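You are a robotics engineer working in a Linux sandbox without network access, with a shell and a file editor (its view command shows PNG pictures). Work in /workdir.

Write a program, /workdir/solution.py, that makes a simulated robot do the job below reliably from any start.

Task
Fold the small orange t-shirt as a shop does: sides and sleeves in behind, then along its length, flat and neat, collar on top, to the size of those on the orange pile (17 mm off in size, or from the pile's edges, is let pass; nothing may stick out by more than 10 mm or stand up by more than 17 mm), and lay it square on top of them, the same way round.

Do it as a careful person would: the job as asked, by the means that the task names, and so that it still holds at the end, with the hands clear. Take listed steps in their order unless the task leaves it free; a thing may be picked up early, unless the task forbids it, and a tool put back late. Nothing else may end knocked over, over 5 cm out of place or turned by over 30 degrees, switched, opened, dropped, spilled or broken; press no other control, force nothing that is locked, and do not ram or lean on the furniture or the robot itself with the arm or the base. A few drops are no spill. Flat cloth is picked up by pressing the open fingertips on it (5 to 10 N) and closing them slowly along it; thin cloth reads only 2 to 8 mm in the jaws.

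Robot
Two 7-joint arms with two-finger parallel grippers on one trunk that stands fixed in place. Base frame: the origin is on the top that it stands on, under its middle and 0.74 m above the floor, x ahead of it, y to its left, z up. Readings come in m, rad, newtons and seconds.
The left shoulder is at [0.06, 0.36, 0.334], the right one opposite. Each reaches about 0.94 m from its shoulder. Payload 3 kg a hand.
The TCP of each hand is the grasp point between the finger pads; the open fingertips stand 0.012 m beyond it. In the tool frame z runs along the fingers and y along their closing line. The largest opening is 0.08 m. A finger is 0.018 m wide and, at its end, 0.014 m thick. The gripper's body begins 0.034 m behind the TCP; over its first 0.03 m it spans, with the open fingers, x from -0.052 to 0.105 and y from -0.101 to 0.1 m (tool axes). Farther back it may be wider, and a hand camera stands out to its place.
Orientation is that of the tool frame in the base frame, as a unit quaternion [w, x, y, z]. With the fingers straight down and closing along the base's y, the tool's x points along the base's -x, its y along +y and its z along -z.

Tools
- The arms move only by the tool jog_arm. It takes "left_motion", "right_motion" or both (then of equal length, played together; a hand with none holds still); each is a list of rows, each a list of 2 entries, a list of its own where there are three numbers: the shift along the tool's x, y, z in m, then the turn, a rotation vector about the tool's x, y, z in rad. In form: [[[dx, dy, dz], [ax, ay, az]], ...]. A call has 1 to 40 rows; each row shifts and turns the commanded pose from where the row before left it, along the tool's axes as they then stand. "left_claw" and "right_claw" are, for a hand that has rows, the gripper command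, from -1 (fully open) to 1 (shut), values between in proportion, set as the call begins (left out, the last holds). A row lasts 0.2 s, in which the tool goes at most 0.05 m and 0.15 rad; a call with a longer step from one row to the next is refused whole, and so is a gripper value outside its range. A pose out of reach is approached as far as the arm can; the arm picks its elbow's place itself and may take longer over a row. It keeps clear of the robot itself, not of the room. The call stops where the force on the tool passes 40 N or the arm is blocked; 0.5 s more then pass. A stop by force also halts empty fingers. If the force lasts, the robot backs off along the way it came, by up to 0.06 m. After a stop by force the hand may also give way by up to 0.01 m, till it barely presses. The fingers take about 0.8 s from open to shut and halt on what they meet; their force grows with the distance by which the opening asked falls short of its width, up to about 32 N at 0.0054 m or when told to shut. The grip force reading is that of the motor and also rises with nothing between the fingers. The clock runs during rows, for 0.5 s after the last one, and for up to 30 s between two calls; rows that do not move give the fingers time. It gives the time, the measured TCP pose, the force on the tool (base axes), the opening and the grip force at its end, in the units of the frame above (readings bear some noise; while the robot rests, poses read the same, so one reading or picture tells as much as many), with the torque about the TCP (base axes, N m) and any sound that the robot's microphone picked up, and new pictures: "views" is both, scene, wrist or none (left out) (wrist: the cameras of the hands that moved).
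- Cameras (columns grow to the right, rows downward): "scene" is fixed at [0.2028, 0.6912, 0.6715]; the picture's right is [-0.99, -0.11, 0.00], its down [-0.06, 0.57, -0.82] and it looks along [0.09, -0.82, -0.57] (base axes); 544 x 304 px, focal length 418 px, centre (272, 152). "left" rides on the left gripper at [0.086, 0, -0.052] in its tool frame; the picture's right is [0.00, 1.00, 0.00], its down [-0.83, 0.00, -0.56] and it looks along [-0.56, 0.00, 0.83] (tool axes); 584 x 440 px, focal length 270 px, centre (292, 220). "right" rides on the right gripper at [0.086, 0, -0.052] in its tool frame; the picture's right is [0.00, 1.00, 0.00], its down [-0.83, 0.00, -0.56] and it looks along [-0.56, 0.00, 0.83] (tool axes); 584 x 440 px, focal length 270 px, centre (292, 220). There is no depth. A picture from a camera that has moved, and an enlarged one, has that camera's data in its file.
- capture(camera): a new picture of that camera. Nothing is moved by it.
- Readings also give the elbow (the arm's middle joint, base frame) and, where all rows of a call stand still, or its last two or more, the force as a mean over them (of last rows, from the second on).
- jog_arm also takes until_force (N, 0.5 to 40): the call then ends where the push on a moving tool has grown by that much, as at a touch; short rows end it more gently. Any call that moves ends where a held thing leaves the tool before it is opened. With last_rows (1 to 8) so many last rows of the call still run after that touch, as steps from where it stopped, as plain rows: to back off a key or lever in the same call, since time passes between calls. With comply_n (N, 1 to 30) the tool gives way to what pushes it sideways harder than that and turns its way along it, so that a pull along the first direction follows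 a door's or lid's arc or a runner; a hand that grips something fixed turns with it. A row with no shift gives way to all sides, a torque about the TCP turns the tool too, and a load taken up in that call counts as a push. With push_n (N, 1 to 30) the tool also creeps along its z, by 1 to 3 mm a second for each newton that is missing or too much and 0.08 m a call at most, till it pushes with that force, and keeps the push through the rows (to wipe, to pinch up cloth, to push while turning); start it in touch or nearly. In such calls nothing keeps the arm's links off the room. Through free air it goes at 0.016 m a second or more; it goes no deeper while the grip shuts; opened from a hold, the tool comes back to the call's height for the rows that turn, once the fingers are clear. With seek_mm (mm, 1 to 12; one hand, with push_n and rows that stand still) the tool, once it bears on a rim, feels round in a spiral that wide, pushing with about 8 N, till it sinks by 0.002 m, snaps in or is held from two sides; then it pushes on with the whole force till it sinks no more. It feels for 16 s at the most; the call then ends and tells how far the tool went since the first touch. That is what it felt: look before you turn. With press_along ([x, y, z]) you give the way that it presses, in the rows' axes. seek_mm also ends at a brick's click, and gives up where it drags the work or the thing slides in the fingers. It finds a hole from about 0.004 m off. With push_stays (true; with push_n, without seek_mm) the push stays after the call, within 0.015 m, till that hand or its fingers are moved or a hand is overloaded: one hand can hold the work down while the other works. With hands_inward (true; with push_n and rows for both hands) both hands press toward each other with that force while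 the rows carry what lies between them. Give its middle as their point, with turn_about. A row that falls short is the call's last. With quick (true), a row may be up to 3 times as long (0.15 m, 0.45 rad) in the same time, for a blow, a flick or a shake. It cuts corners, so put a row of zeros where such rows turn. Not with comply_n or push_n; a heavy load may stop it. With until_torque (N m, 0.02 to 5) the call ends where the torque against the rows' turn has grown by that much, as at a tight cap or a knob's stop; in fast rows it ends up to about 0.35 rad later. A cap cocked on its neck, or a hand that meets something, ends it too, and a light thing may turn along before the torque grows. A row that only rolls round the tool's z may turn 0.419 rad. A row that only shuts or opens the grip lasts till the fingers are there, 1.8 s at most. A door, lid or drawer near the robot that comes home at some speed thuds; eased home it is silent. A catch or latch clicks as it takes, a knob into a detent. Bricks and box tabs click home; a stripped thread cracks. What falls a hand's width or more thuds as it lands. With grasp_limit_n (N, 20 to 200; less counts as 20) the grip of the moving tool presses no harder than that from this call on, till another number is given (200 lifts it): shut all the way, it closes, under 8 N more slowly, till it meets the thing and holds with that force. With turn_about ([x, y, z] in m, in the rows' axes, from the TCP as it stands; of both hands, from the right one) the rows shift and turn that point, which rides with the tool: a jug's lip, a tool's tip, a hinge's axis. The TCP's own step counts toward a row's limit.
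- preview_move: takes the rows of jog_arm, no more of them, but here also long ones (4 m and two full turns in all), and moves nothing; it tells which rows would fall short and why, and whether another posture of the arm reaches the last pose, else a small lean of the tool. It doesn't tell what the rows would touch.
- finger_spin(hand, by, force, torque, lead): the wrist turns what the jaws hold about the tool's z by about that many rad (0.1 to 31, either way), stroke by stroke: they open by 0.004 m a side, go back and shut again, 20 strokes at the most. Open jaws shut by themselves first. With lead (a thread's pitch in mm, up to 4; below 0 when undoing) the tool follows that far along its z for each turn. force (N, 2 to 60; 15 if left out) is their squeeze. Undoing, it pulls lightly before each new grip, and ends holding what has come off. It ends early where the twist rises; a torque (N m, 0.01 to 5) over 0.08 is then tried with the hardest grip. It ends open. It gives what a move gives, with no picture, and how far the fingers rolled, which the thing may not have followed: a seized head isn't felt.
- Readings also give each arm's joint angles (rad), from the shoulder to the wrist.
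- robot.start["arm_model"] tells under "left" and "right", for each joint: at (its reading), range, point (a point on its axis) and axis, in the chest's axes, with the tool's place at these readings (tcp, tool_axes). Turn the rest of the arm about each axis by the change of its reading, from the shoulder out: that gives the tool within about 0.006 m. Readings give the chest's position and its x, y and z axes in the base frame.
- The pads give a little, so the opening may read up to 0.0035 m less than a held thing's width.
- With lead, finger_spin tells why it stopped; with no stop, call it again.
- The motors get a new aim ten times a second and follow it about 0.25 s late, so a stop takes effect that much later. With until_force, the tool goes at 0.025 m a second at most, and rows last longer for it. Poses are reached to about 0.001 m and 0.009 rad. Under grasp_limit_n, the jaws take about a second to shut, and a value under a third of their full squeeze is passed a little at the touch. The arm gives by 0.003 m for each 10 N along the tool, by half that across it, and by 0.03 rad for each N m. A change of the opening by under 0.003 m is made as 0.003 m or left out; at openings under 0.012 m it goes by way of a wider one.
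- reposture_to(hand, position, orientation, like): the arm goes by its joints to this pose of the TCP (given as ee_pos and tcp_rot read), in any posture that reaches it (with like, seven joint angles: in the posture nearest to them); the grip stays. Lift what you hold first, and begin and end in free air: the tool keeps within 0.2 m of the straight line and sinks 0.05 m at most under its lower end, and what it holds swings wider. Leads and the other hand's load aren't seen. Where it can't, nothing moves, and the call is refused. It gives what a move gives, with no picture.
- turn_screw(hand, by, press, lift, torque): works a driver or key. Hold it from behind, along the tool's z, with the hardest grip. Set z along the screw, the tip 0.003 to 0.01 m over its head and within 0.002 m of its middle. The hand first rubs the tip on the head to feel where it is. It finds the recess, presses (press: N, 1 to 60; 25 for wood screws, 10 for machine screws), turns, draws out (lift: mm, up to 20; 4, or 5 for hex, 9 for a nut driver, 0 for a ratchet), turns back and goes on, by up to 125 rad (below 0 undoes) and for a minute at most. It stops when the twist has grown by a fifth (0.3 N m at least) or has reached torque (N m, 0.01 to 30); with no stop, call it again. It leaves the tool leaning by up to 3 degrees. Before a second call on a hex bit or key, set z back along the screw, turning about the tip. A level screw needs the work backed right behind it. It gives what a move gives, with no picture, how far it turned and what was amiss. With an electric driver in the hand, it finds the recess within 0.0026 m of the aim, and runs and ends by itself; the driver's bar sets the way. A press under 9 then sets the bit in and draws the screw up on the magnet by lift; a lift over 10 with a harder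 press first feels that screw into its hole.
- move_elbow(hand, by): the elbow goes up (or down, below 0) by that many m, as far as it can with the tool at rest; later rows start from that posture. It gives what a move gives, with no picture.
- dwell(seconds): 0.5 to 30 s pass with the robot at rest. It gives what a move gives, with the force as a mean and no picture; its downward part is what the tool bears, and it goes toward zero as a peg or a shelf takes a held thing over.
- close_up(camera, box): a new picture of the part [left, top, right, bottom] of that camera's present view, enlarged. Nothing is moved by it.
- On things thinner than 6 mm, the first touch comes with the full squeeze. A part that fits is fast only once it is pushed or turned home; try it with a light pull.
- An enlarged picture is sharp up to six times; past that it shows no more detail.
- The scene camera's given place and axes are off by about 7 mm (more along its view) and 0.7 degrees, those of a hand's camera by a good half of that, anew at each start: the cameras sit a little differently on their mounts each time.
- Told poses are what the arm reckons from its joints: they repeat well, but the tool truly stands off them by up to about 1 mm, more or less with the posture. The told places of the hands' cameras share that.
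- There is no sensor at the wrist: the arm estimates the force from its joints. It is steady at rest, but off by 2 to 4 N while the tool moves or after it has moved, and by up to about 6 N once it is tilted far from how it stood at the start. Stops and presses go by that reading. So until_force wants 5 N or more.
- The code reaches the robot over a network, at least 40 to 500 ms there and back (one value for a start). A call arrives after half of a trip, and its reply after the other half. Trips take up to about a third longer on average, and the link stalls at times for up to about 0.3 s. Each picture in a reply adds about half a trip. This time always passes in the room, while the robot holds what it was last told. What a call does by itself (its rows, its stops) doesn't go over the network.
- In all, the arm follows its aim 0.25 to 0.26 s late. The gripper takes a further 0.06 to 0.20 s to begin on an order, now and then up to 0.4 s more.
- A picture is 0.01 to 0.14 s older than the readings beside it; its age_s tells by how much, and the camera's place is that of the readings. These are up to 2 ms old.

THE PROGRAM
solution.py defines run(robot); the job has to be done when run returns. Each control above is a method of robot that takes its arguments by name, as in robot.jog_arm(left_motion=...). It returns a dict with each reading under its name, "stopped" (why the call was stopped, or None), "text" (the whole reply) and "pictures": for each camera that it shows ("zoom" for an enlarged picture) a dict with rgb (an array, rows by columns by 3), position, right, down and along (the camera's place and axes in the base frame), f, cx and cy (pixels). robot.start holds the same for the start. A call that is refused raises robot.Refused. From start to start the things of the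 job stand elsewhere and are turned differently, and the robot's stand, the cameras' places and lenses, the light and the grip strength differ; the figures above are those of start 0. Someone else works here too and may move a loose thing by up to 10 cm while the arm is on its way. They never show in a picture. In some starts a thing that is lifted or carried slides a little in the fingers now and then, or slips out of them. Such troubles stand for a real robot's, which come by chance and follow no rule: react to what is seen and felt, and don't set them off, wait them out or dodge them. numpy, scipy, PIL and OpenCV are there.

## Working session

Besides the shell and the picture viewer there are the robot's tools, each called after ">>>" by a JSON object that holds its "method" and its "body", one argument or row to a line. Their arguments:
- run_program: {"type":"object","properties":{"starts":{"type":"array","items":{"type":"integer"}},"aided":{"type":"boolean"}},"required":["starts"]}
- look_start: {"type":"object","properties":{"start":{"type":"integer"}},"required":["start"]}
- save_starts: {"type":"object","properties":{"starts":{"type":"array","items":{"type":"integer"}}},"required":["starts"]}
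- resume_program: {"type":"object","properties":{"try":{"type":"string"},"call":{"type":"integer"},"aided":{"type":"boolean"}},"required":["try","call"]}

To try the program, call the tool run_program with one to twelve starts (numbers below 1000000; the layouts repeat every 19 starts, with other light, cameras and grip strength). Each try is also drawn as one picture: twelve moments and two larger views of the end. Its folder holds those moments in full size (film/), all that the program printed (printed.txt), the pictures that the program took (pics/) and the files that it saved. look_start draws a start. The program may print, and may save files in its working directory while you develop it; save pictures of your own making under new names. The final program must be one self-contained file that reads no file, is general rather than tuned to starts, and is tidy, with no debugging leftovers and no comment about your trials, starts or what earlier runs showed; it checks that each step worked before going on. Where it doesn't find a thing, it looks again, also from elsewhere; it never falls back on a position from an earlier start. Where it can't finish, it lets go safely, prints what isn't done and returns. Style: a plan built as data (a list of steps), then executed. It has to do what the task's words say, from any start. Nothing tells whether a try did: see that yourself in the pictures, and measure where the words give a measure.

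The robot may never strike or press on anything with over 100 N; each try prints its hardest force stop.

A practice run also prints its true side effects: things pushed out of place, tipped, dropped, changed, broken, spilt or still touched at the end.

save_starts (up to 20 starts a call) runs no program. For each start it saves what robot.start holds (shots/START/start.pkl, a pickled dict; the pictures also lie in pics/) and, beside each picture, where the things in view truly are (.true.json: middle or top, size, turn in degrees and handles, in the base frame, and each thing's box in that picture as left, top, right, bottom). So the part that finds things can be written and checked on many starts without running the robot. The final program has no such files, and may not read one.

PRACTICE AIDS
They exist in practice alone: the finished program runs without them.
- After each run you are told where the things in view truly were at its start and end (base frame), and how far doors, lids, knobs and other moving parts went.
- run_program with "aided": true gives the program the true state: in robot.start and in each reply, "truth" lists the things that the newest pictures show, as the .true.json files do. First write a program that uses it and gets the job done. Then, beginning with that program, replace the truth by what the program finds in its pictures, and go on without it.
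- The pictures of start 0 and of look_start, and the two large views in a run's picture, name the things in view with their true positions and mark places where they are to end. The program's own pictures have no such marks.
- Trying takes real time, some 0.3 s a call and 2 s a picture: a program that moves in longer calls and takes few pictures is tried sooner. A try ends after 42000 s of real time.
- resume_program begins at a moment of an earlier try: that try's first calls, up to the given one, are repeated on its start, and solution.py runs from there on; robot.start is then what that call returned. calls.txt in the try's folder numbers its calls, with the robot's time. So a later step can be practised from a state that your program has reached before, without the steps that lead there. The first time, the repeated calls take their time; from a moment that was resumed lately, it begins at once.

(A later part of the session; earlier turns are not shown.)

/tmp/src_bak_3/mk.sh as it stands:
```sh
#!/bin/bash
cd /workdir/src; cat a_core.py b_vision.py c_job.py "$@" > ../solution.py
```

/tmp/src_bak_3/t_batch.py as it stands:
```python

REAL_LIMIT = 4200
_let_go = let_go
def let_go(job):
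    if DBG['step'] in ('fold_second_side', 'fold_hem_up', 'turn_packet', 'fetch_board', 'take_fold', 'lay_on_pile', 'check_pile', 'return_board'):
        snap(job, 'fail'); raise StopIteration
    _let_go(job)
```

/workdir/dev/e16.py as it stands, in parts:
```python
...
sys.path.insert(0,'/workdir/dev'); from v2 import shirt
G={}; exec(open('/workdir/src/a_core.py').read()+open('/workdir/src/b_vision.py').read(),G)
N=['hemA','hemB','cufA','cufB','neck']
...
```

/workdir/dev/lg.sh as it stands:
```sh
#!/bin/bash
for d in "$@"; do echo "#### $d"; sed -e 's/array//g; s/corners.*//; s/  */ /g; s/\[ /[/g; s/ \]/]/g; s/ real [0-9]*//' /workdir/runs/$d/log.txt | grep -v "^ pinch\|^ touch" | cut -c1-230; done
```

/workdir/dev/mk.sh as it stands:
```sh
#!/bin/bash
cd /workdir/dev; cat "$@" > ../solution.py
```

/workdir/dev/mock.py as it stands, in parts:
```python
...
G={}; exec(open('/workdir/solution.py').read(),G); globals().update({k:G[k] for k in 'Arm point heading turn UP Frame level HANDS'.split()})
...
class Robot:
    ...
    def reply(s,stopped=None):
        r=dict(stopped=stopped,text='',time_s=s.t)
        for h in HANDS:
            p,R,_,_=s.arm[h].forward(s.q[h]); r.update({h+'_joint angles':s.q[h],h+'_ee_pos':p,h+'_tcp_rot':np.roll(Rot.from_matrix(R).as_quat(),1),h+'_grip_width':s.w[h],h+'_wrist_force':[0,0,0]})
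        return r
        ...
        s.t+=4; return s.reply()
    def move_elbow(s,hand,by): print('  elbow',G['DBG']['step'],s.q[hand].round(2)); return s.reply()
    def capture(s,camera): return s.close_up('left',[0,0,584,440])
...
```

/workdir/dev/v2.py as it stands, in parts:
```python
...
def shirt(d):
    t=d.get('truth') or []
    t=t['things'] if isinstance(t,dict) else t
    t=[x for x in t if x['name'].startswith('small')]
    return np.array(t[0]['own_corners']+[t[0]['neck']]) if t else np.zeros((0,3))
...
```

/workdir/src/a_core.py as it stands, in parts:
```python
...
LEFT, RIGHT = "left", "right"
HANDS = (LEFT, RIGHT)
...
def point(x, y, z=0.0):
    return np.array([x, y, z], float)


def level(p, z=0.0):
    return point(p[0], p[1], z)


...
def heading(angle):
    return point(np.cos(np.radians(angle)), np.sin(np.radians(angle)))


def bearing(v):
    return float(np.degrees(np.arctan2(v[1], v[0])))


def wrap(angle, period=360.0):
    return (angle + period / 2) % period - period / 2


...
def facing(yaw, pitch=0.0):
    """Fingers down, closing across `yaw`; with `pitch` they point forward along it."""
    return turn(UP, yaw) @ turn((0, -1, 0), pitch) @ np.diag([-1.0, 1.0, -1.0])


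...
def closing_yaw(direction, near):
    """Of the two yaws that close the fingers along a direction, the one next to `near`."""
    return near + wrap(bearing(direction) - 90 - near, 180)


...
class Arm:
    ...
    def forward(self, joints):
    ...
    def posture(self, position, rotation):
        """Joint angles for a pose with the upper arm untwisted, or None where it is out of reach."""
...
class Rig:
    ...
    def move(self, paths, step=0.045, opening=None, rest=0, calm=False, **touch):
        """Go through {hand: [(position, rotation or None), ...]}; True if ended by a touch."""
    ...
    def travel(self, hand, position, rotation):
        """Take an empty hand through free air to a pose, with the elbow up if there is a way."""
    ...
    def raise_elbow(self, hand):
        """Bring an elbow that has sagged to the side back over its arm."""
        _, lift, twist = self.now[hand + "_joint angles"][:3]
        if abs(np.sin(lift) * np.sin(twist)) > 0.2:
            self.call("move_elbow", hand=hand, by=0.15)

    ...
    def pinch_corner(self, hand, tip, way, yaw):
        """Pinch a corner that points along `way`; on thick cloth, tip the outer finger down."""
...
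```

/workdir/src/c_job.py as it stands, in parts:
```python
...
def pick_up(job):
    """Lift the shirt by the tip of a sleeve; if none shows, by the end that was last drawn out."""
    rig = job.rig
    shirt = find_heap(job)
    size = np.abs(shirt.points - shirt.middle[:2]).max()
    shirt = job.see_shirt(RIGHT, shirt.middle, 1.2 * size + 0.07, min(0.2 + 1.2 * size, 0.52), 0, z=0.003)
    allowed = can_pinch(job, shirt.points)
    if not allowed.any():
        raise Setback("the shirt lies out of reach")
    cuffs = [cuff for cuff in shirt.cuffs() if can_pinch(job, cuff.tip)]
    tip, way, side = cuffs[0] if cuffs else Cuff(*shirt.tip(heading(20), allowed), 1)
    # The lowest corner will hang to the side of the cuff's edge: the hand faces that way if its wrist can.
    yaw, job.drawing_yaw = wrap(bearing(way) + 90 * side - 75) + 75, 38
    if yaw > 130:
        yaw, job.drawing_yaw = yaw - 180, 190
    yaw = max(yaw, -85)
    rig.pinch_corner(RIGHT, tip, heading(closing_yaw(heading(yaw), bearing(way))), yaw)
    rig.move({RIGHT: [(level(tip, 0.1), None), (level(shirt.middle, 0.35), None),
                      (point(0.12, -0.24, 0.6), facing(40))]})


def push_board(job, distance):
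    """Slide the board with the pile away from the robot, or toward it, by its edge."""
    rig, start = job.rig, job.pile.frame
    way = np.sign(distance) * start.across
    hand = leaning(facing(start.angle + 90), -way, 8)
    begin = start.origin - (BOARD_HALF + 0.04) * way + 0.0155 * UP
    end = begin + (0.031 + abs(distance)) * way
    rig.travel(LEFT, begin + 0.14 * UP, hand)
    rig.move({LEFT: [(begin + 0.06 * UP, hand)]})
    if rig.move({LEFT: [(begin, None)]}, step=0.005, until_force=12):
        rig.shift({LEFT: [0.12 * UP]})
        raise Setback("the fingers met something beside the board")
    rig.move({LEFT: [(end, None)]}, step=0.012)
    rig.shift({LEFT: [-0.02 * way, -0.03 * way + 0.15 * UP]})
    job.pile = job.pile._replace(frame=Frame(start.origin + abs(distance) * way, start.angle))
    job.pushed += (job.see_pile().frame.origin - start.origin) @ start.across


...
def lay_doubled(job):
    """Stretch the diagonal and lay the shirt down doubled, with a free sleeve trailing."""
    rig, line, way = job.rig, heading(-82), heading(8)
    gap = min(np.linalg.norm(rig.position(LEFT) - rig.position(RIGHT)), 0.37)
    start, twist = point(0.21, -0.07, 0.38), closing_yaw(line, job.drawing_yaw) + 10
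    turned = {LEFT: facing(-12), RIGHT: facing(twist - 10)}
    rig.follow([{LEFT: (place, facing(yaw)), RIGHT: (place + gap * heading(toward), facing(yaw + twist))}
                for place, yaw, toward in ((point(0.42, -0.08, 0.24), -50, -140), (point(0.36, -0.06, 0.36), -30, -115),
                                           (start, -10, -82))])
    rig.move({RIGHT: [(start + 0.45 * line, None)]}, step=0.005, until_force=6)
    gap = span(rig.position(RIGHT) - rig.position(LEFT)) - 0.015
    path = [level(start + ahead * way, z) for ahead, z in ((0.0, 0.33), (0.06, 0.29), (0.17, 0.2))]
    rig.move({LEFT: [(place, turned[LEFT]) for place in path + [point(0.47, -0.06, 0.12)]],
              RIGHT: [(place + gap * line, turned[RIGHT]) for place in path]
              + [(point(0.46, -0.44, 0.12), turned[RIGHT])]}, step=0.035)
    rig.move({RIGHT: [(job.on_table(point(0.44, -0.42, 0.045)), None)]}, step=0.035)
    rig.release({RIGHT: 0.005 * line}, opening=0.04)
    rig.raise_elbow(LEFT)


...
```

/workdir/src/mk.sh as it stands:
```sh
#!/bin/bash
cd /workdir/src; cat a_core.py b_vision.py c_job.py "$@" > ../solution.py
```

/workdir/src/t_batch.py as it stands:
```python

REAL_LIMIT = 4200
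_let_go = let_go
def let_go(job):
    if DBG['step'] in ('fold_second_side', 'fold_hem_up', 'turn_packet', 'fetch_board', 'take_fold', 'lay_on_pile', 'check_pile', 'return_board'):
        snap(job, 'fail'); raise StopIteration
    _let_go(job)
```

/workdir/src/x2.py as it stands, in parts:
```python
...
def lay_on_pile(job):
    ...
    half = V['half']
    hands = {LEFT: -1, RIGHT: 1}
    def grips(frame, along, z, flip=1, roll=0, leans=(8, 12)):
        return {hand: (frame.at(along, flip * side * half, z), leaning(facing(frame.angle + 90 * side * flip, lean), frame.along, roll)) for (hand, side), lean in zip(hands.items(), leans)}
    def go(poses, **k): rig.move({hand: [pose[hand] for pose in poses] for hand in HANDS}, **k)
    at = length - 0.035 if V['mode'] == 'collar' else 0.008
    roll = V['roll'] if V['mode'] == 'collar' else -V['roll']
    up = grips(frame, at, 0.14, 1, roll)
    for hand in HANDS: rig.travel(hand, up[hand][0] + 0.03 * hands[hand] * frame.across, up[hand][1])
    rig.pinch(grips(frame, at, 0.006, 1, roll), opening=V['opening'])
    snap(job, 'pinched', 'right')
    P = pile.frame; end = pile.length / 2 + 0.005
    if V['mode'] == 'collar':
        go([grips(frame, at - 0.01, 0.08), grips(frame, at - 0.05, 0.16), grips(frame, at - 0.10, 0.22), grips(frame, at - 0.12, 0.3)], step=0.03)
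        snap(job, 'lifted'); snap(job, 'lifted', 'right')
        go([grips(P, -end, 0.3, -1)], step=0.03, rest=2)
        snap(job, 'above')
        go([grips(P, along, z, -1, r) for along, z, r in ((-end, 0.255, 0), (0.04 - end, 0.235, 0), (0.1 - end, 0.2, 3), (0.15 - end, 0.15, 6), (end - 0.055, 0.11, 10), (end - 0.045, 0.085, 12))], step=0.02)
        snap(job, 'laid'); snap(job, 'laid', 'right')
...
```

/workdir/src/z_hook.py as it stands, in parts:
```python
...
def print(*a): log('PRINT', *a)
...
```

```bash
cd /workdir; for s in 7 3; do grep -h "jog_arm" runs/046_start$s/poses.txt | sed -e 's/ L .* R / R /; s/ w .*//' | sed -n '5,22p'; echo; done; grep -h "lay_doubled\|take_other" runs/045_start4/poses.txt | sed -e 's/ w [^R]*R / R /; s/ w .*//' | head -14
```

```text
15 pick_up jog_arm R [ 0.224 -0.181  0.021] [ 0.96  0.44  0.12  2.6   0.26 -0.08  1.08]
16 pick_up jog_arm R [ 0.225 -0.181  0.019] [ 0.96  0.45  0.12  2.59  0.26 -0.08  1.08]
17 pick_up jog_arm R [ 0.225 -0.18   0.019] [ 0.95  0.45  0.13  2.59  0.26 -0.08  1.08]
18 pick_up jog_arm R [ 0.121 -0.24   0.598] [ 1.07 -0.6  -0.07  1.95 -0.04  1.79  1.09]
22 make_room jog_arm R [ 0.121 -0.24   0.598] [ 1.07 -0.59 -0.07  1.94 -0.04  1.79  1.09]
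23 make_room jog_arm R [ 0.121 -0.24   0.598] [ 1.07 -0.59 -0.07  1.94 -0.04  1.79  1.09]
24 make_room jog_arm R [ 0.121 -0.24   0.598] [ 1.07 -0.59 -0.07  1.94 -0.04  1.79  1.09]
25 make_room jog_arm R [ 0.121 -0.24   0.598] [ 1.07 -0.59 -0.07  1.94 -0.04  1.79  1.09]
29 draw_-50_slow jog_arm R [ 0.54  -0.089  0.577] [ 1.1   0.36 -0.06  1.24  0.03  0.8   1.12]
31 draw_-50_slow jog_arm R [ 0.1   -0.302  0.189] [ 0.93 -0.46 -0.19  2.94 -0.12  0.71  0.94]
37 draw_-50_fast jog_arm R [ 0.54  -0.09   0.599] [ 1.09  0.36 -0.05  1.21  0.02  0.79  1.13]
39 draw_-50_fast jog_arm R [ 0.103 -0.305  0.188] [ 0.93 -0.45 -0.2   2.93 -0.14  0.7   0.94]
43 draw_40_slow jog_arm R [ 0.54  -0.091  0.575] [ 1.01  0.37  0.06  1.24 -0.03  0.81 -0.41]
45 draw_40_slow jog_arm R [ 0.1   -0.303  0.189] [ 0.84 -0.46 -0.08  2.94 -0.06  0.71 -0.67]
49 draw_40_fast jog_arm R [ 0.541 -0.091  0.599] [ 0.86  0.37  0.26  1.21 -0.13  0.8  -0.37]
51 draw_40_fast jog_arm R [ 0.102 -0.307  0.189] [ 0.66 -0.45  0.11  2.94  0.07  0.7  -0.78]
55 draw_-140_slow jog_arm R [ 0.512 -0.105  0.577] [ 1.94  1.   -1.8   1.27  1.44  1.34  2.07]
56 draw_-140_fast jog_arm R [ 0.51  -0.104  0.6  ] [ 1.92  1.08 -1.92  1.27  1.59  1.39  2.07]

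15 pick_up jog_arm R [ 0.257 -0.34   0.019] [0.48 0.48 0.23 2.5  0.37 0.05 0.4 ]
16 pick_up jog_arm R [ 0.257 -0.341  0.018] [0.49 0.48 0.22 2.5  0.37 0.05 0.4 ]
17 pick_up jog_arm R [ 0.259 -0.34   0.016] [0.48 0.49 0.23 2.49 0.37 0.04 0.4 ]
18 pick_up jog_arm R [ 0.121 -0.241  0.598] [ 0.63 -0.6   0.19  1.94  0.11  1.8   0.9 ]
22 make_room jog_arm R [ 0.122 -0.241  0.598] [ 0.63 -0.6   0.19  1.94  0.11  1.8   0.9 ]
23 make_room jog_arm R [ 0.122 -0.241  0.598] [ 0.63 -0.6   0.19  1.94  0.11  1.8   0.9 ]
24 make_room jog_arm R [ 0.122 -0.241  0.598] [ 0.63 -0.6   0.19  1.94  0.11  1.8   0.9 ]
25 make_room jog_arm R [ 0.122 -0.241  0.598] [ 0.63 -0.6   0.19  1.94  0.11  1.8   0.9 ]
29 draw_-50_fast jog_arm R [ 0.539 -0.09   0.601] [ 0.73  0.38  0.43  1.22 -0.23  0.79  1.24]
31 draw_-50_fast jog_arm R [ 0.098 -0.348  0.19 ] [ 0.5  -0.45  0.15  2.93  0.11  0.71  0.64]
35 draw_-50_slow jog_arm R [ 0.54  -0.089  0.574] [ 0.73  0.39  0.43  1.24 -0.24  0.82  1.25]
37 draw_-50_slow jog_arm R [ 0.1   -0.35   0.189] [ 0.48 -0.44  0.16  2.93  0.11  0.7   0.62]
41 draw_40_fast jog_arm R [ 0.542 -0.088  0.596] [ 0.65  0.42  0.55  1.19 -0.32  0.82 -0.28]
43 draw_40_fast jog_arm R [ 0.1   -0.35   0.189] [ 0.41 -0.45  0.24  2.93  0.17  0.71 -0.99]
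47 draw_40_slow jog_arm R [ 0.543 -0.089  0.572] [ 0.5   0.48  0.78  1.21 -0.47  0.86 -0.22]
48 draw_40_slow jog_arm R [ 0.543 -0.089  0.572] [ 0.5   0.48  0.78  1.21 -0.47  0.86 -0.22]
50 draw_40_slow jog_arm R [ 0.098 -0.348  0.191] [ 0.19 -0.5   0.51  2.92  0.35  0.75 -1.11]
54 draw_-140_fast jog_arm R [ 0.512 -0.104  0.6  ] [-1.22 -1.04  1.27  1.25  1.53  1.36  2.07]

37 lay_doubled jog_arm L [ 0.209 -0.049  0.377] [ 0.52 -1.05  0.45  2.71  0.39  1.44  1.31] R [ 0.261 -0.417  0.379] [ 1.84 -0.56 -1.12  2.15 -0.52  1.3   0.08]
38 lay_doubled jog_arm L [ 0.209 -0.049  0.377] [ 0.52 -1.04  0.45  2.7   0.39  1.44  1.31] R [ 0.273 -0.495  0.381] [ 1.89 -0.54 -1.28  2.04 -0.53  1.31 -0.07]
39 lay_doubled jog_arm L [ 0.47  -0.058  0.119] [ 0.05 -0.17  0.19  2.94  0.07  0.42  0.75] R [ 0.46 -0.44  0.12] [ 2.86 -1.18 -1.95  1.57 -1.15  1.22  0.21]
40 lay_doubled jog_arm L [ 0.469 -0.058  0.119] [ 0.05 -0.17  0.19  2.94  0.07  0.43  0.75] R [ 0.441 -0.352  0.045] [ 2.86 -1.47 -1.83  1.67 -1.49  1.31  0.44]
41 lay_doubled jog_arm L [ 0.469 -0.058  0.119] [ 0.05 -0.17  0.19  2.94  0.07  0.43  0.75] R [ 0.44  -0.352  0.045] [ 2.86 -1.47 -1.83  1.67 -1.49  1.3   0.44]
42 lay_doubled jog_arm L [ 0.469 -0.058  0.119] [ 0.05 -0.17  0.19  2.94  0.07  0.43  0.75] R [ 0.44  -0.357  0.105] [ 2.83 -1.39 -1.75  1.7  -1.41  1.37  0.43]
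43 lay_doubled jog_arm L [ 0.469 -0.058  0.119] [ 0.05 -0.17  0.19  2.94  0.07  0.43  0.75] R [ 0.44  -0.357  0.175] [ 2.81 -1.33 -1.65  1.7  -1.34  1.46  0.42]
44 take_other_sleeve reposture_to L [ 0.469 -0.058  0.119] [ 0.05 -0.17  0.19  2.94  0.07  0.43  0.75] R [ 0.238 -0.17   0.24 ] [ 1.09 -0.08 -0.02  2.4  -0.05  0.9  -0.38]
45 take_other_sleeve close_up L [ 0.469 -0.058  0.119] [ 0.05 -0.17  0.19  2.94  0.07  0.43  0.75] R [ 0.238 -0.17   0.24 ] [ 1.09 -0.08 -0.02  2.4  -0.05  0.9  -0.38]
46 take_other_sleeve jog_arm L [ 0.469 -0.058  0.119] [ 0.05 -0.17  0.19  2.94  0.07  0.43  0.75] R [ 0.238 -0.17   0.241] [ 1.09 -0.08 -0.02  2.4  -0.05  0.9  -0.38]
47 take_other_sleeve jog_arm L [ 0.469 -0.058  0.119] [ 0.05 -0.17  0.19  2.94  0.07  0.43  0.75] R [ 0.238 -0.17   0.241] [ 1.09 -0.08 -0.02  2.4  -0.05  0.9  -0.38]
48 take_other_sleeve jog_arm L [ 0.469 -0.058  0.119] [ 0.05 -0.17  0.19  2.94  0.07  0.43  0.75] R [ 0.238 -0.17   0.241] [ 1.09 -0.08 -0.02  2.4  -0.05  0.9  -0.38]
49 take_other_sleeve reposture_to L [ 0.469 -0.058  0.119] [ 0.05 -0.17  0.19  2.94  0.07  0.43  0.75] R [ 0.03 -0.6   0.3 ] [-0.11 -0.45 -0.    2.62 -0.    0.97 -0.55]
50 take_other_sleeve jog_arm L [ 0.42  -0.101  0.051] [ 0.13  0.16  0.23  2.86 -0.18  0.18  1.11] R [ 0.03 -0.6   0.3 ] [-0.11 -0.45 -0.    2.62 -0.    0.97 -0.55]
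```

```bash
cd /workdir; python3 - <<'E'
def sub(f,a,b,n=1):
    s=open(f).read(); assert s.count(a)>=1,(f,a); open(f,'w').write(s.replace(a,b) if n==0 else s.replace(a,b,n))
def between(f,a,b,new):
    s=open(f).read(); i=s.index(a); j=s.index(b,i); open(f,'w').write(s[:i]+new+s[j:])
A,B,C='src/a_core.py','src/b_vision.py','src/c_job.py'
between(C,"    yaw, job.drawing_yaw = wrap(","def push_board",'''    yaw, job.drawing_yaw = wrap(bearing(way) + 90 * side - 75) + 75, 38
    if yaw > 180:
        yaw, job.drawing_yaw = yaw - 180, 190
    yaw = max(yaw, -80)
    rig.travel(RIGHT, level(tip, 0.12), facing(yaw))
    rig.pinch_corner(RIGHT, tip, heading(closing_yaw(heading(yaw), bearing(way))), yaw)
    rig.move({RIGHT: [(level(tip, 0.1), None), (level(shirt.middle, 0.35), None)]})
    rig.travel(RIGHT, point(0.12, -0.24, 0.6), facing(job.drawing_yaw))


''')
sub(C,'''    rig.move({RIGHT: [(start + 0.45 * line, None)]}''','''    for hand in HANDS:
        rig.raise_elbow(hand)
    rig.move({RIGHT: [(start + 0.45 * line, None)]}''')
M='dev/mock.py'
sub(M,"print('  elbow',G['DBG']['step'],s.q[hand].round(2)); return s.reply()","\n        q=s.arm[hand].posture(*s.arm[hand].forward(s.q[hand])[:2]); print('  elbow',hand,G['DBG']['step'],s.q[hand].round(2),q is None or q.round(2))\n        if q is not None: s.q[hand]=q\n        return s.reply()")
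E
src/mk.sh z_hook.py; time python3 dev/mock.py 0 2 | grep -v "arms"
```

```text
  elbow left lay_doubled [-0.25 -1.48  0.79  2.58  0.83  1.87  0.77] [ 1.08 -0.86  0.    2.68 -0.    1.32  1.7 ]
0 t=374
    ('lay_flat', 'rpole') (0.001, 72, [0.23, 0.04, 0.15], [1.7, 0.26, -0.26, 2.31, 1.07, 0.43, -0.13])
    ('lay_folded', 'rpole') (-0.055, 88, [0.14, 0.0, 0.02], [1.94, 0.49, -0.37, 2.4, 1.74, 0.37, -3.81])
    ('lay_folded', 'rlim') (-0.162, 88, [0.14, 0.0, 0.02], [1.94, 0.49, -0.37, 2.4, 1.74, 0.37, -3.81])
    ('check_flat', 'rpole') (-0.051, 90, [0.1, 0.01, 0.14], [2.08, 0.03, -0.45, 2.68, 1.1, 0.24, -3.19])
  elbow left lay_doubled [-0.25 -1.48  0.79  2.58  0.83  1.87  0.77] [ 1.08 -0.86  0.    2.68  0.    1.32  1.7 ]
2 t=361
    ('lay_folded', 'rlim') (-0.257, 230, [0.14, -0.03, 0.02], [1.88, 0.46, -0.37, 2.46, 1.76, 0.39, -3.9])
    ('lay_folded', 'rpole') (-0.027, 230, [0.14, -0.03, 0.02], [1.88, 0.46, -0.37, 2.46, 1.76, 0.39, -3.9])
    ('check_flat', 'rpole') (-0.018, 232, [0.1, -0.03, 0.14], [2.0, -0.04, -0.43, 2.75, 1.08, 0.24, -3.25])
real	0m6.464s
user	0m5.916s
sys	0m0.387s
```

```bash
cd /workdir; src/mk.sh z_hook.py t_batch.py
```

```text
(no output)
```

>>> {"method": "run_program", "body": {
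  "starts": [0,18,3,7,9,13,2,12],
  "aided": true
}}

```text
start 0: the program ran to its end; ended at 602 s after 348 calls; force stops 0; side effects: kt board was pushed out of place; kt tee is still touched; picture: runs/047_start0/film.png
truly, at the start (base frame, m): small orange t-shirt middle [0.178, 0.033, 0.022], its own corners (two of the hem, then the upper outer ends) [[0.227, 0.007, 0.003], [0.171, 0.033, 0.002], [0.208, 0.097, 0.001], [0.114, -0.072, 0.002]], the middle of its top edge [0.122, 0.048, 0.002], 22% lying open; folded orange t-shirt middle [0.448, 0.304, 0.037], turned 57.0 degrees; folded orange t-shirt middle [0.432, 0.303, 0.016], turned 54.0 degrees; shirt board middle [0.441, 0.303, 0.003], turned 55.0 degrees
truly, at the end (base frame, m): small orange t-shirt middle [0.322, -0.034, 0.035], its own corners (two of the hem, then the upper outer ends) [[0.277, -0.095, 0.111], [0.272, -0.096, 0.009], [0.342, -0.057, 0.013], [0.306, 0.066, 0.001]], the middle of its top edge [0.392, 0.095, 0.009], 24% lying open; folded orange t-shirt middle [0.543, 0.457, 0.037], turned 59.0 degrees; folded orange t-shirt middle [0.527, 0.455, 0.016], turned 56.0 degrees; shirt board middle [0.536, 0.455, 0.003], turned 58.0 degrees

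start 18: the program ran to its end; ended at 599 s after 302 calls; force stops 0; side effects: kt board was pushed out of place; picture: runs/047_start18/film.png
truly, at the start (base frame, m): small orange t-shirt middle [0.213, -0.051, 0.022], its own corners (two of the hem, then the upper outer ends) [[0.262, -0.078, 0.003], [0.206, -0.051, 0.002], [0.243, 0.012, 0.001], [0.147, -0.155, 0.002]], the middle of its top edge [0.157, -0.035, 0.002], 22% lying open; folded orange t-shirt middle [0.422, 0.192, 0.037], turned 57.0 degrees; shirt board middle [0.415, 0.191, 0.003], turned 56.0 degrees
truly, at the end (base frame, m): small orange t-shirt middle [0.289, -0.098, 0.022], its own corners (two of the hem, then the upper outer ends) [[0.386, -0.013, 0.013], [0.356, 0.022, 0.003], [0.359, -0.18, 0.017], [0.276, -0.074, 0.044]], the middle of its top edge [0.272, -0.106, 0.064], 25% lying open; folded orange t-shirt middle [0.554, 0.398, 0.037], turned 59.0 degrees; folded orange t-shirt middle [0.538, 0.397, 0.016], turned 56.0 degrees; shirt board middle [0.547, 0.397, 0.003], turned 58.0 degrees

start 3: the program ran to its end; ended at 247 s after 104 calls; force stops 0; side effects: kt board was pushed out of place; kt tee is still touched; picture: runs/047_start3/film.png
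truly, at the start (base frame, m): small orange t-shirt middle [0.41, 0.063, 0.022], its own corners (two of the hem, then the upper outer ends) [[0.465, 0.068, 0.003], [0.404, 0.059, 0.002], [0.401, 0.133, 0.001], [0.411, -0.06, 0.002]], the middle of its top edge [0.355, 0.046, 0.002], 21% lying open; folded orange t-shirt middle [0.593, 0.224, 0.037], turned 37.0 degrees; folded orange t-shirt middle [0.588, 0.234, 0.016], turned 35.0 degrees; shirt board middle [0.586, 0.225, 0.003], turned 36.0 degrees
truly, at the end (base frame, m): small orange t-shirt middle [0.401, 0.001, 0.028], its own corners (two of the hem, then the upper outer ends) [[0.367, 0.004, 0.123], [0.378, -0.056, 0.103], [0.349, 0.008, 0.025], [0.418, -0.062, 0.016]], the middle of its top edge [0.3, -0.076, 0.002], 25% lying open; folded orange t-shirt middle [0.684, 0.309, 0.016], turned 37.0 degrees

start 7: the program ran to its end; ended at 385 s after 155 calls; force stops 0; side effects: kt board was pushed out of place; picture: runs/047_start7/film.png
truly, at the start (base frame, m): small orange t-shirt middle [0.294, 0.146, 0.022], its own corners (two of the hem, then the upper outer ends) [[0.35, 0.141, 0.003], [0.288, 0.143, 0.002], [0.298, 0.216, 0.001], [0.274, 0.025, 0.002]], the middle of its top edge [0.237, 0.139, 0.002], 22% lying open; folded orange t-shirt middle [0.537, 0.405, 0.037], turned 27.0 degrees; folded orange t-shirt middle [0.529, 0.41, 0.016], turned 24.0 degrees; shirt board middle [0.53, 0.407, 0.003], turned 26.0 degrees
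truly, at the end (base frame, m): small orange t-shirt middle [0.47, 0.368, 0.061], its own corners (two of the hem, then the upper outer ends) [[0.392, 0.447, 0.049], [0.522, 0.481, 0.052], [0.433, 0.355, 0.058], [0.493, 0.427, 0.072]], the middle of its top edge [0.403, 0.462, 0.046], 29% lying open; folded orange t-shirt middle [0.473, 0.369, 0.037], turned 30.0 degrees; folded orange t-shirt middle [0.466, 0.376, 0.016], turned 28.0 degrees; shirt board middle [0.467, 0.371, 0.003], turned 29.0 degrees

start 9: the program ran to its end; ended at 355 s after 158 calls; force stops 0; side effects: none; picture: runs/047_start9/film.png
truly, at the start (base frame, m): small orange t-shirt middle [0.322, 0.066, 0.022], its own corners (two of the hem, then the upper outer ends) [[0.364, 0.03, 0.003], [0.315, 0.067, 0.002], [0.364, 0.122, 0.001], [0.236, -0.023, 0.002]], the middle of its top edge [0.27, 0.093, 0.002], 22% lying open; folded orange t-shirt middle [0.589, 0.31, 0.037], turned 74.0 degrees; folded orange t-shirt middle [0.582, 0.311, 0.016], turned 71.0 degrees; shirt board middle [0.583, 0.307, 0.003], turned 73.0 degrees
truly, at the end (base frame, m): small orange t-shirt middle [0.594, 0.318, 0.063], its own corners (two of the hem, then the upper outer ends) [[0.499, 0.312, 0.058], [0.527, 0.386, 0.062], [0.555, 0.29, 0.059], [0.586, 0.399, 0.072]], the middle of its top edge [0.487, 0.356, 0.048], 26% lying open; folded orange t-shirt middle [0.593, 0.312, 0.037], turned 73.0 degrees; folded orange t-shirt middle [0.585, 0.314, 0.016], turned 71.0 degrees; shirt board middle [0.587, 0.309, 0.003], turned 72.0 degrees

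start 13: the program ran to its end; ended at 593 s after 319 calls; force stops 0; side effects: kt board was pushed out of place; kt tee is still touched; picture: runs/047_start13/film.png
truly, at the start (base frame, m): small orange t-shirt middle [0.351, 0.061, 0.022], its own corners (two of the hem, then the upper outer ends) [[0.399, 0.032, 0.003], [0.344, 0.061, 0.002], [0.384, 0.123, 0.001], [0.28, -0.04, 0.002]], the middle of its top edge [0.296, 0.079, 0.002], 22% lying open; folded orange t-shirt middle [0.572, 0.166, 0.037], turned 45.0 degrees; folded orange t-shirt middle [0.563, 0.171, 0.016], turned 42.0 degrees; shirt board middle [0.565, 0.166, 0.003], turned 43.0 degrees
truly, at the end (base frame, m): small orange t-shirt middle [0.474, 0.115, 0.019], its own corners (two of the hem, then the upper outer ends) [[0.491, -0.126, 0.002], [0.27, 0.071, 0.002], [0.373, 0.29, 0.101], [0.609, 0.006, 0.027]], the middle of its top edge [0.484, 0.13, 0.005], 62% lying open; folded orange t-shirt middle [0.677, 0.28, 0.016], turned 44.0 degrees; folded orange t-shirt middle [0.687, 0.276, 0.037], turned 47.0 degrees; shirt board middle [0.68, 0.276, 0.003], turned 45.0 degrees

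start 2: the program ran to its end; ended at 368 s after 148 calls; force stops 0; side effects: none; picture: runs/047_start2/film.png
truly, at the start (base frame, m): small orange t-shirt middle [0.333, 0.108, 0.022], its own corners (two of the hem, then the upper outer ends) [[0.388, 0.105, 0.003], [0.326, 0.104, 0.002], [0.332, 0.178, 0.001], [0.319, -0.015, 0.001]], the middle of its top edge [0.276, 0.097, 0.002], 22% lying open; folded orange t-shirt middle [0.67, 0.362, 0.037], turned 23.0 degrees; folded orange t-shirt middle [0.661, 0.365, 0.016], turned 20.0 degrees; shirt board middle [0.664, 0.365, 0.003], turned 22.0 degrees
truly, at the end (base frame, m): small orange t-shirt middle [0.652, 0.338, 0.058], its own corners (two of the hem, then the upper outer ends) [[0.55, 0.408, 0.025], [0.716, 0.435, 0.053], [0.623, 0.379, 0.055], [0.574, 0.402, 0.059]], the middle of its top edge [0.605, 0.432, 0.049], 30% lying open; folded orange t-shirt middle [0.666, 0.339, 0.037], turned 22.0 degrees; folded orange t-shirt middle [0.656, 0.342, 0.016], turned 19.0 degrees; shirt board middle [0.66, 0.342, 0.003], turned 20.0 degrees

start 12: the program ran to its end; ended at 627 s after 314 calls; force stops 0; side effects: kt board was pushed out of place; kt tee is still touched; picture: runs/047_start12/film.png
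truly, at the start (base frame, m): small orange t-shirt middle [0.2, 0.043, 0.022], its own corners (two of the hem, then the upper outer ends) [[0.254, 0.033, 0.003], [0.193, 0.041, 0.002], [0.209, 0.113, 0.001], [0.168, -0.076, 0.002]], the middle of its top edge [0.142, 0.041, 0.002], 22% lying open; folded orange t-shirt middle [0.488, 0.31, 0.037], turned 55.0 degrees; folded orange t-shirt middle [0.471, 0.309, 0.016], turned 52.0 degrees; shirt board middle [0.481, 0.309, 0.003], turned 54.0 degrees
truly, at the end (base frame, m): small orange t-shirt middle [0.254, -0.086, 0.377], its own corners (two of the hem, then the upper outer ends) [[0.301, -0.113, 0.482], [0.317, -0.082, 0.403], [0.233, -0.11, 0.225], [0.278, -0.138, 0.287]], the middle of its top edge [0.222, -0.048, 0.244], 15% lying open; folded orange t-shirt middle [0.565, 0.425, 0.037], turned 57.0 degrees; folded orange t-shirt middle [0.549, 0.424, 0.016], turned 54.0 degrees; shirt board middle [0.558, 0.424, 0.003], turned 56.0 degrees
```

```bash
cd /workdir; dev/lg.sh runs/047_start9 runs/047_start7 runs/047_start2 047_start9 2>/dev/null | head -0; dev/lg.sh 047_start9 047_start7 047_start2 | grep -v "^ pic 0[1-7]"
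```

```text
#### 047_start9
STEP survey call 0 t=0
STEP align_cameras call 5 t=8
 shift [0. 0.]
 shift [0. 0.008]
STEP bring_into_reach call 14 t=26
STEP pick_up call 16 t=28
 pic 08_pick_up open 0.22 top 0.065 
STEP make_room call 29 t=50 ('r', 0.0016)
 pic 09_make_room open 0.14 top 0.593 
 pic 10_make_room open 0.14 top 0.593 
STEP draw_out call 39 t=73 ('r', 0.0016)
STEP take_hem_corner call 41 t=82 ('r', 0.0016)
 pic 11_take_hem_corner open 0.37 top 0.183 
STEP lay_doubled call 47 t=90 ('l', 0.0025) ('r', 0.0016)
 elbow 49 [0.89 -0.86 0.16 2.68 0.12 1.32 1.58]
 note 49 move_elbow ['left hand out of reach, approached as far as the arm can: row 1']
STEP take_other_sleeve call 55 t=109 ('l', 0.0025)
 pic 12_take_other_sleeve open 0.59 top 0.122 
STEP lay_flat call 61 t=118 ('l', 0.0025) ('r', 0.0025)
STEP take_fold_line call 66 t=134
 pic 13_take_fold_line open 0.73 top 0.027 
 flat [0.533 -0.173 0.] 173.9 [0.026 -0.152] [0.325 -0.244] it lies face up, the hem's corner is tucked in
STEP lay_folded call 75 t=156 ('l', 0.0041) ('r', 0.0046)
STEP check_flat call 80 t=172
 pic 14_check_flat open 0.71 top 0.032 
 flat [0.53 -0.167 0.] 169.3 [0.004 -0.142] [0.315 -0.228] 
STEP take_free_side call 83 t=179
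STEP fold_second_side call 89 t=190 ('l', 0.0025) ('r', 0.003)
STEP fold_hem_up call 93 t=200
 pic 15_fold_hem_up open 0.48 top 0.031 
 strip [0.471 -0.279 0.] 178.1 [0.425 0.161]
STEP turn_packet call 107 t=232
 pic 16_turn_packet open 0.24 top 0.042 
 strip [0.348 -0.281 0.] 177.7 [0.211 0.172]
STEP fetch_board call 116 t=254
 pic 17_fetch_board open 0.25 top 0.036 
 pic 18_fetch_board open 0.25 top 0.036 
 pic 19_fetch_board open 0.25 top 0.036 
STEP take_fold call 127 t=280
 pic 20_take_fold open 0.25 top 0.036 
 strip [0.274 -0.122 0.] 272.2 [0.209 0.172]
STEP lay_on_pile call 135 t=299 ('l', 0.0053) ('r', 0.003)
STEP check_pile call 142 t=318
 pic 21_check_pile open 0.27 top 0.087 
 laid [-0.01 0.009 0. 0.005] pile [0.591 -0.225 0.] 121 [0.223 0.184]
STEP return_board call 144 t=323
 snap side open 0.27 top 0.087 
 pic 23_return_board open 0.27 top 0.087 
 pic 24_return_board open 0.26 top 0.087 
PRINT The shirt is folded and lies on the pile.
END
#### 047_start7
STEP survey call 0 t=0
STEP align_cameras call 5 t=10
 shift [-0.006 -0.004]
 shift [0.006 -0.012]
STEP bring_into_reach call 14 t=30
STEP pick_up call 16 t=33
 pic 08_pick_up open 0.22 top 0.065 
STEP make_room call 29 t=57 ('r', 0.0021)
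 pic 09_make_room open 0.14 top 0.592 
 pic 10_make_room open 0.14 top 0.592 
STEP draw_out call 39 t=84 ('r', 0.0021)
STEP take_hem_corner call 41 t=93 ('r', 0.0019)
 pic 11_take_hem_corner open 0.32 top 0.182 
STEP lay_doubled call 47 t=103 ('l', 0.003) ('r', 0.0019)
 elbow 49 [0.79 -0.88 0.23 2.68 0.19 1.33 1.51]
 note 49 move_elbow ['left hand out of reach, approached as far as the arm can: row 1']
STEP take_other_sleeve call 55 t=124 ('l', 0.0029)
 pic 12_take_other_sleeve open 0.47 top 0.118 
STEP lay_flat call 61 t=134 ('l', 0.0029) ('r', 0.0024)
STEP take_fold_line call 66 t=153
 pic 13_take_fold_line open 0.73 top 0.033 
 flat [0.545 -0.12 0.] 175.0 [0.008 -0.154] [0.337 -0.247] it lies face up
STEP lay_folded call 75 t=176 ('l', 0.0034) ('r', 0.0035)
 note 80 jog_arm ["right hand out of reach, approached as far as the arm can: row 2 (row 2: the arm would meet the robot's body; short by 0.023 m and 0.0 rad)"]
STEP check_flat call 80 t=193
 pic 14_check_flat open 0.71 top 0.023 
 flat [0.533 -0.125 0.] 169.5 [0.005 -0.145] [0.324 -0.225] 
STEP take_free_side call 83 t=200
STEP fold_second_side call 89 t=213 ('l', 0.0019) ('r', 0.0029)
STEP fold_hem_up call 93 t=225
 pic 15_fold_hem_up open 0.51 top 0.035 
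 strip [0.473 -0.232 0.] 179.0 [0.432 0.176]
STEP turn_packet call 107 t=263
 pic 16_turn_packet open 0.27 top 0.039 
 strip [0.354 -0.23 0.] 178.8 [0.215 0.187]
STEP fetch_board call 116 t=286
 pic 17_fetch_board open 0.26 top 0.030 
 pic 18_fetch_board open 0.26 top 0.030 
 pic 19_fetch_board open 0.26 top 0.030 
STEP take_fold call 127 t=314
 pic 20_take_fold open 0.26 top 0.030 
 strip [0.271 -0.122 0.] 272.7 [0.214 0.188]
STEP lay_on_pile call 135 t=334 ('l', 0.0042) ('r', 0.0046)
STEP check_pile call 142 t=355
 pic 21_check_pile open 0.29 top 0.083 
 laid [-0.009 0.01 0.008 0.013] pile [0.593 -0.076 0.] 76 [0.227 0.189]
STEP return_board call 144 t=360
 snap side open 0.29 top 0.083 
 pic 23_return_board open 0.29 top 0.083 
 note 153 jog_arm ["stopped in row 12 (left hand): the force on the tool changed by as much as was asked; the commanded pose now lies on the row's line, as far along as the tool got"]
PRINT Could not slide the pile back: the fingers met something beside the board.
 snap fail open 0.29 top 0.083 
STOPPED
END
#### 047_start2
STEP survey call 0 t=0
STEP align_cameras call 5 t=9
 shift [0.008 -0.002]
 shift [0.006 -0.006]
STEP bring_into_reach call 14 t=29
STEP pick_up call 16 t=32
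 pic 08_pick_up open 0.22 top 0.065 
STEP make_room call 29 t=55 ('r', 0.0022)
STEP draw_out call 29 t=55 ('r', 0.0022)
STEP take_hem_corner call 31 t=65 ('r', 0.0022)
 pic 09_take_hem_corner open 0.35 top 0.183 
STEP lay_doubled call 37 t=75 ('l', 0.0028) ('r', 0.0022)
 elbow 39 [0.95 -0.85 0.11 2.68 0.09 1.32 1.61]
 note 39 move_elbow ['left hand out of reach, approached as far as the arm can: row 1']
STEP take_other_sleeve call 45 t=95 ('l', 0.0028)
 pic 10_take_other_sleeve open 0.58 top 0.117 
STEP lay_flat call 51 t=105 ('l', 0.0028) ('r', 0.0031)
STEP take_fold_line call 56 t=123
 pic 11_take_fold_line open 0.74 top 0.033 
 flat [0.527 -0.17 0.] 174.9 [0.018 -0.163] [0.35 -0.227] it lies face up, the fold is crooked, the sleeve is not spread
STEP lay_folded call 65 t=142 ('l', 0.004) ('r', 0.0034)
STEP check_flat call 70 t=159
 pic 12_check_flat open 0.72 top 0.024 
 flat [0.534 -0.169 0.] 169.0 [0.003 -0.147] [0.333 -0.228] 
STEP take_free_side call 73 t=167
STEP fold_second_side call 79 t=179 ('l', 0.0025) ('r', 0.0028)
STEP fold_hem_up call 83 t=189
 pic 13_fold_hem_up open 0.51 top 0.027 
 strip [0.48 -0.278 0.] 178.9 [0.426 0.174]
 note 95 jog_arm ['left hand out of reach, approached as far as the arm can: row 5 (row 5: the arm would meet the other arm; short by 0.011 m and 0.0 rad)']
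STEP turn_packet call 97 t=232
 pic 14_turn_packet open 0.28 top 0.039 
 strip [0.357 -0.271 0.] 177.1 [0.22 0.186]
STEP fetch_board call 106 t=254
 pic 15_fetch_board open 0.28 top 0.032 
 pic 16_fetch_board open 0.28 top 0.032 
 pic 17_fetch_board open 0.28 top 0.032 
STEP take_fold call 117 t=282
 pic 18_take_fold open 0.28 top 0.032 
 strip [0.265 -0.122 0.] 273.5 [0.219 0.188]
STEP lay_on_pile call 125 t=303 ('l', 0.0059) ('r', 0.0031)
STEP check_pile call 132 t=324
 pic 19_check_pile open 0.31 top 0.082 
 laid [-0.003 -0.008 0.029 0.008] pile [0.592 -0.17 0.] 69 [0.226 0.186]
STEP return_board call 134 t=329
 snap side open 0.31 top 0.082 
 pic 21_return_board open 0.31 top 0.082 
 pic 22_return_board open 0.30 top 0.082 
PRINT The shirt is folded and lies on the pile.
END
```

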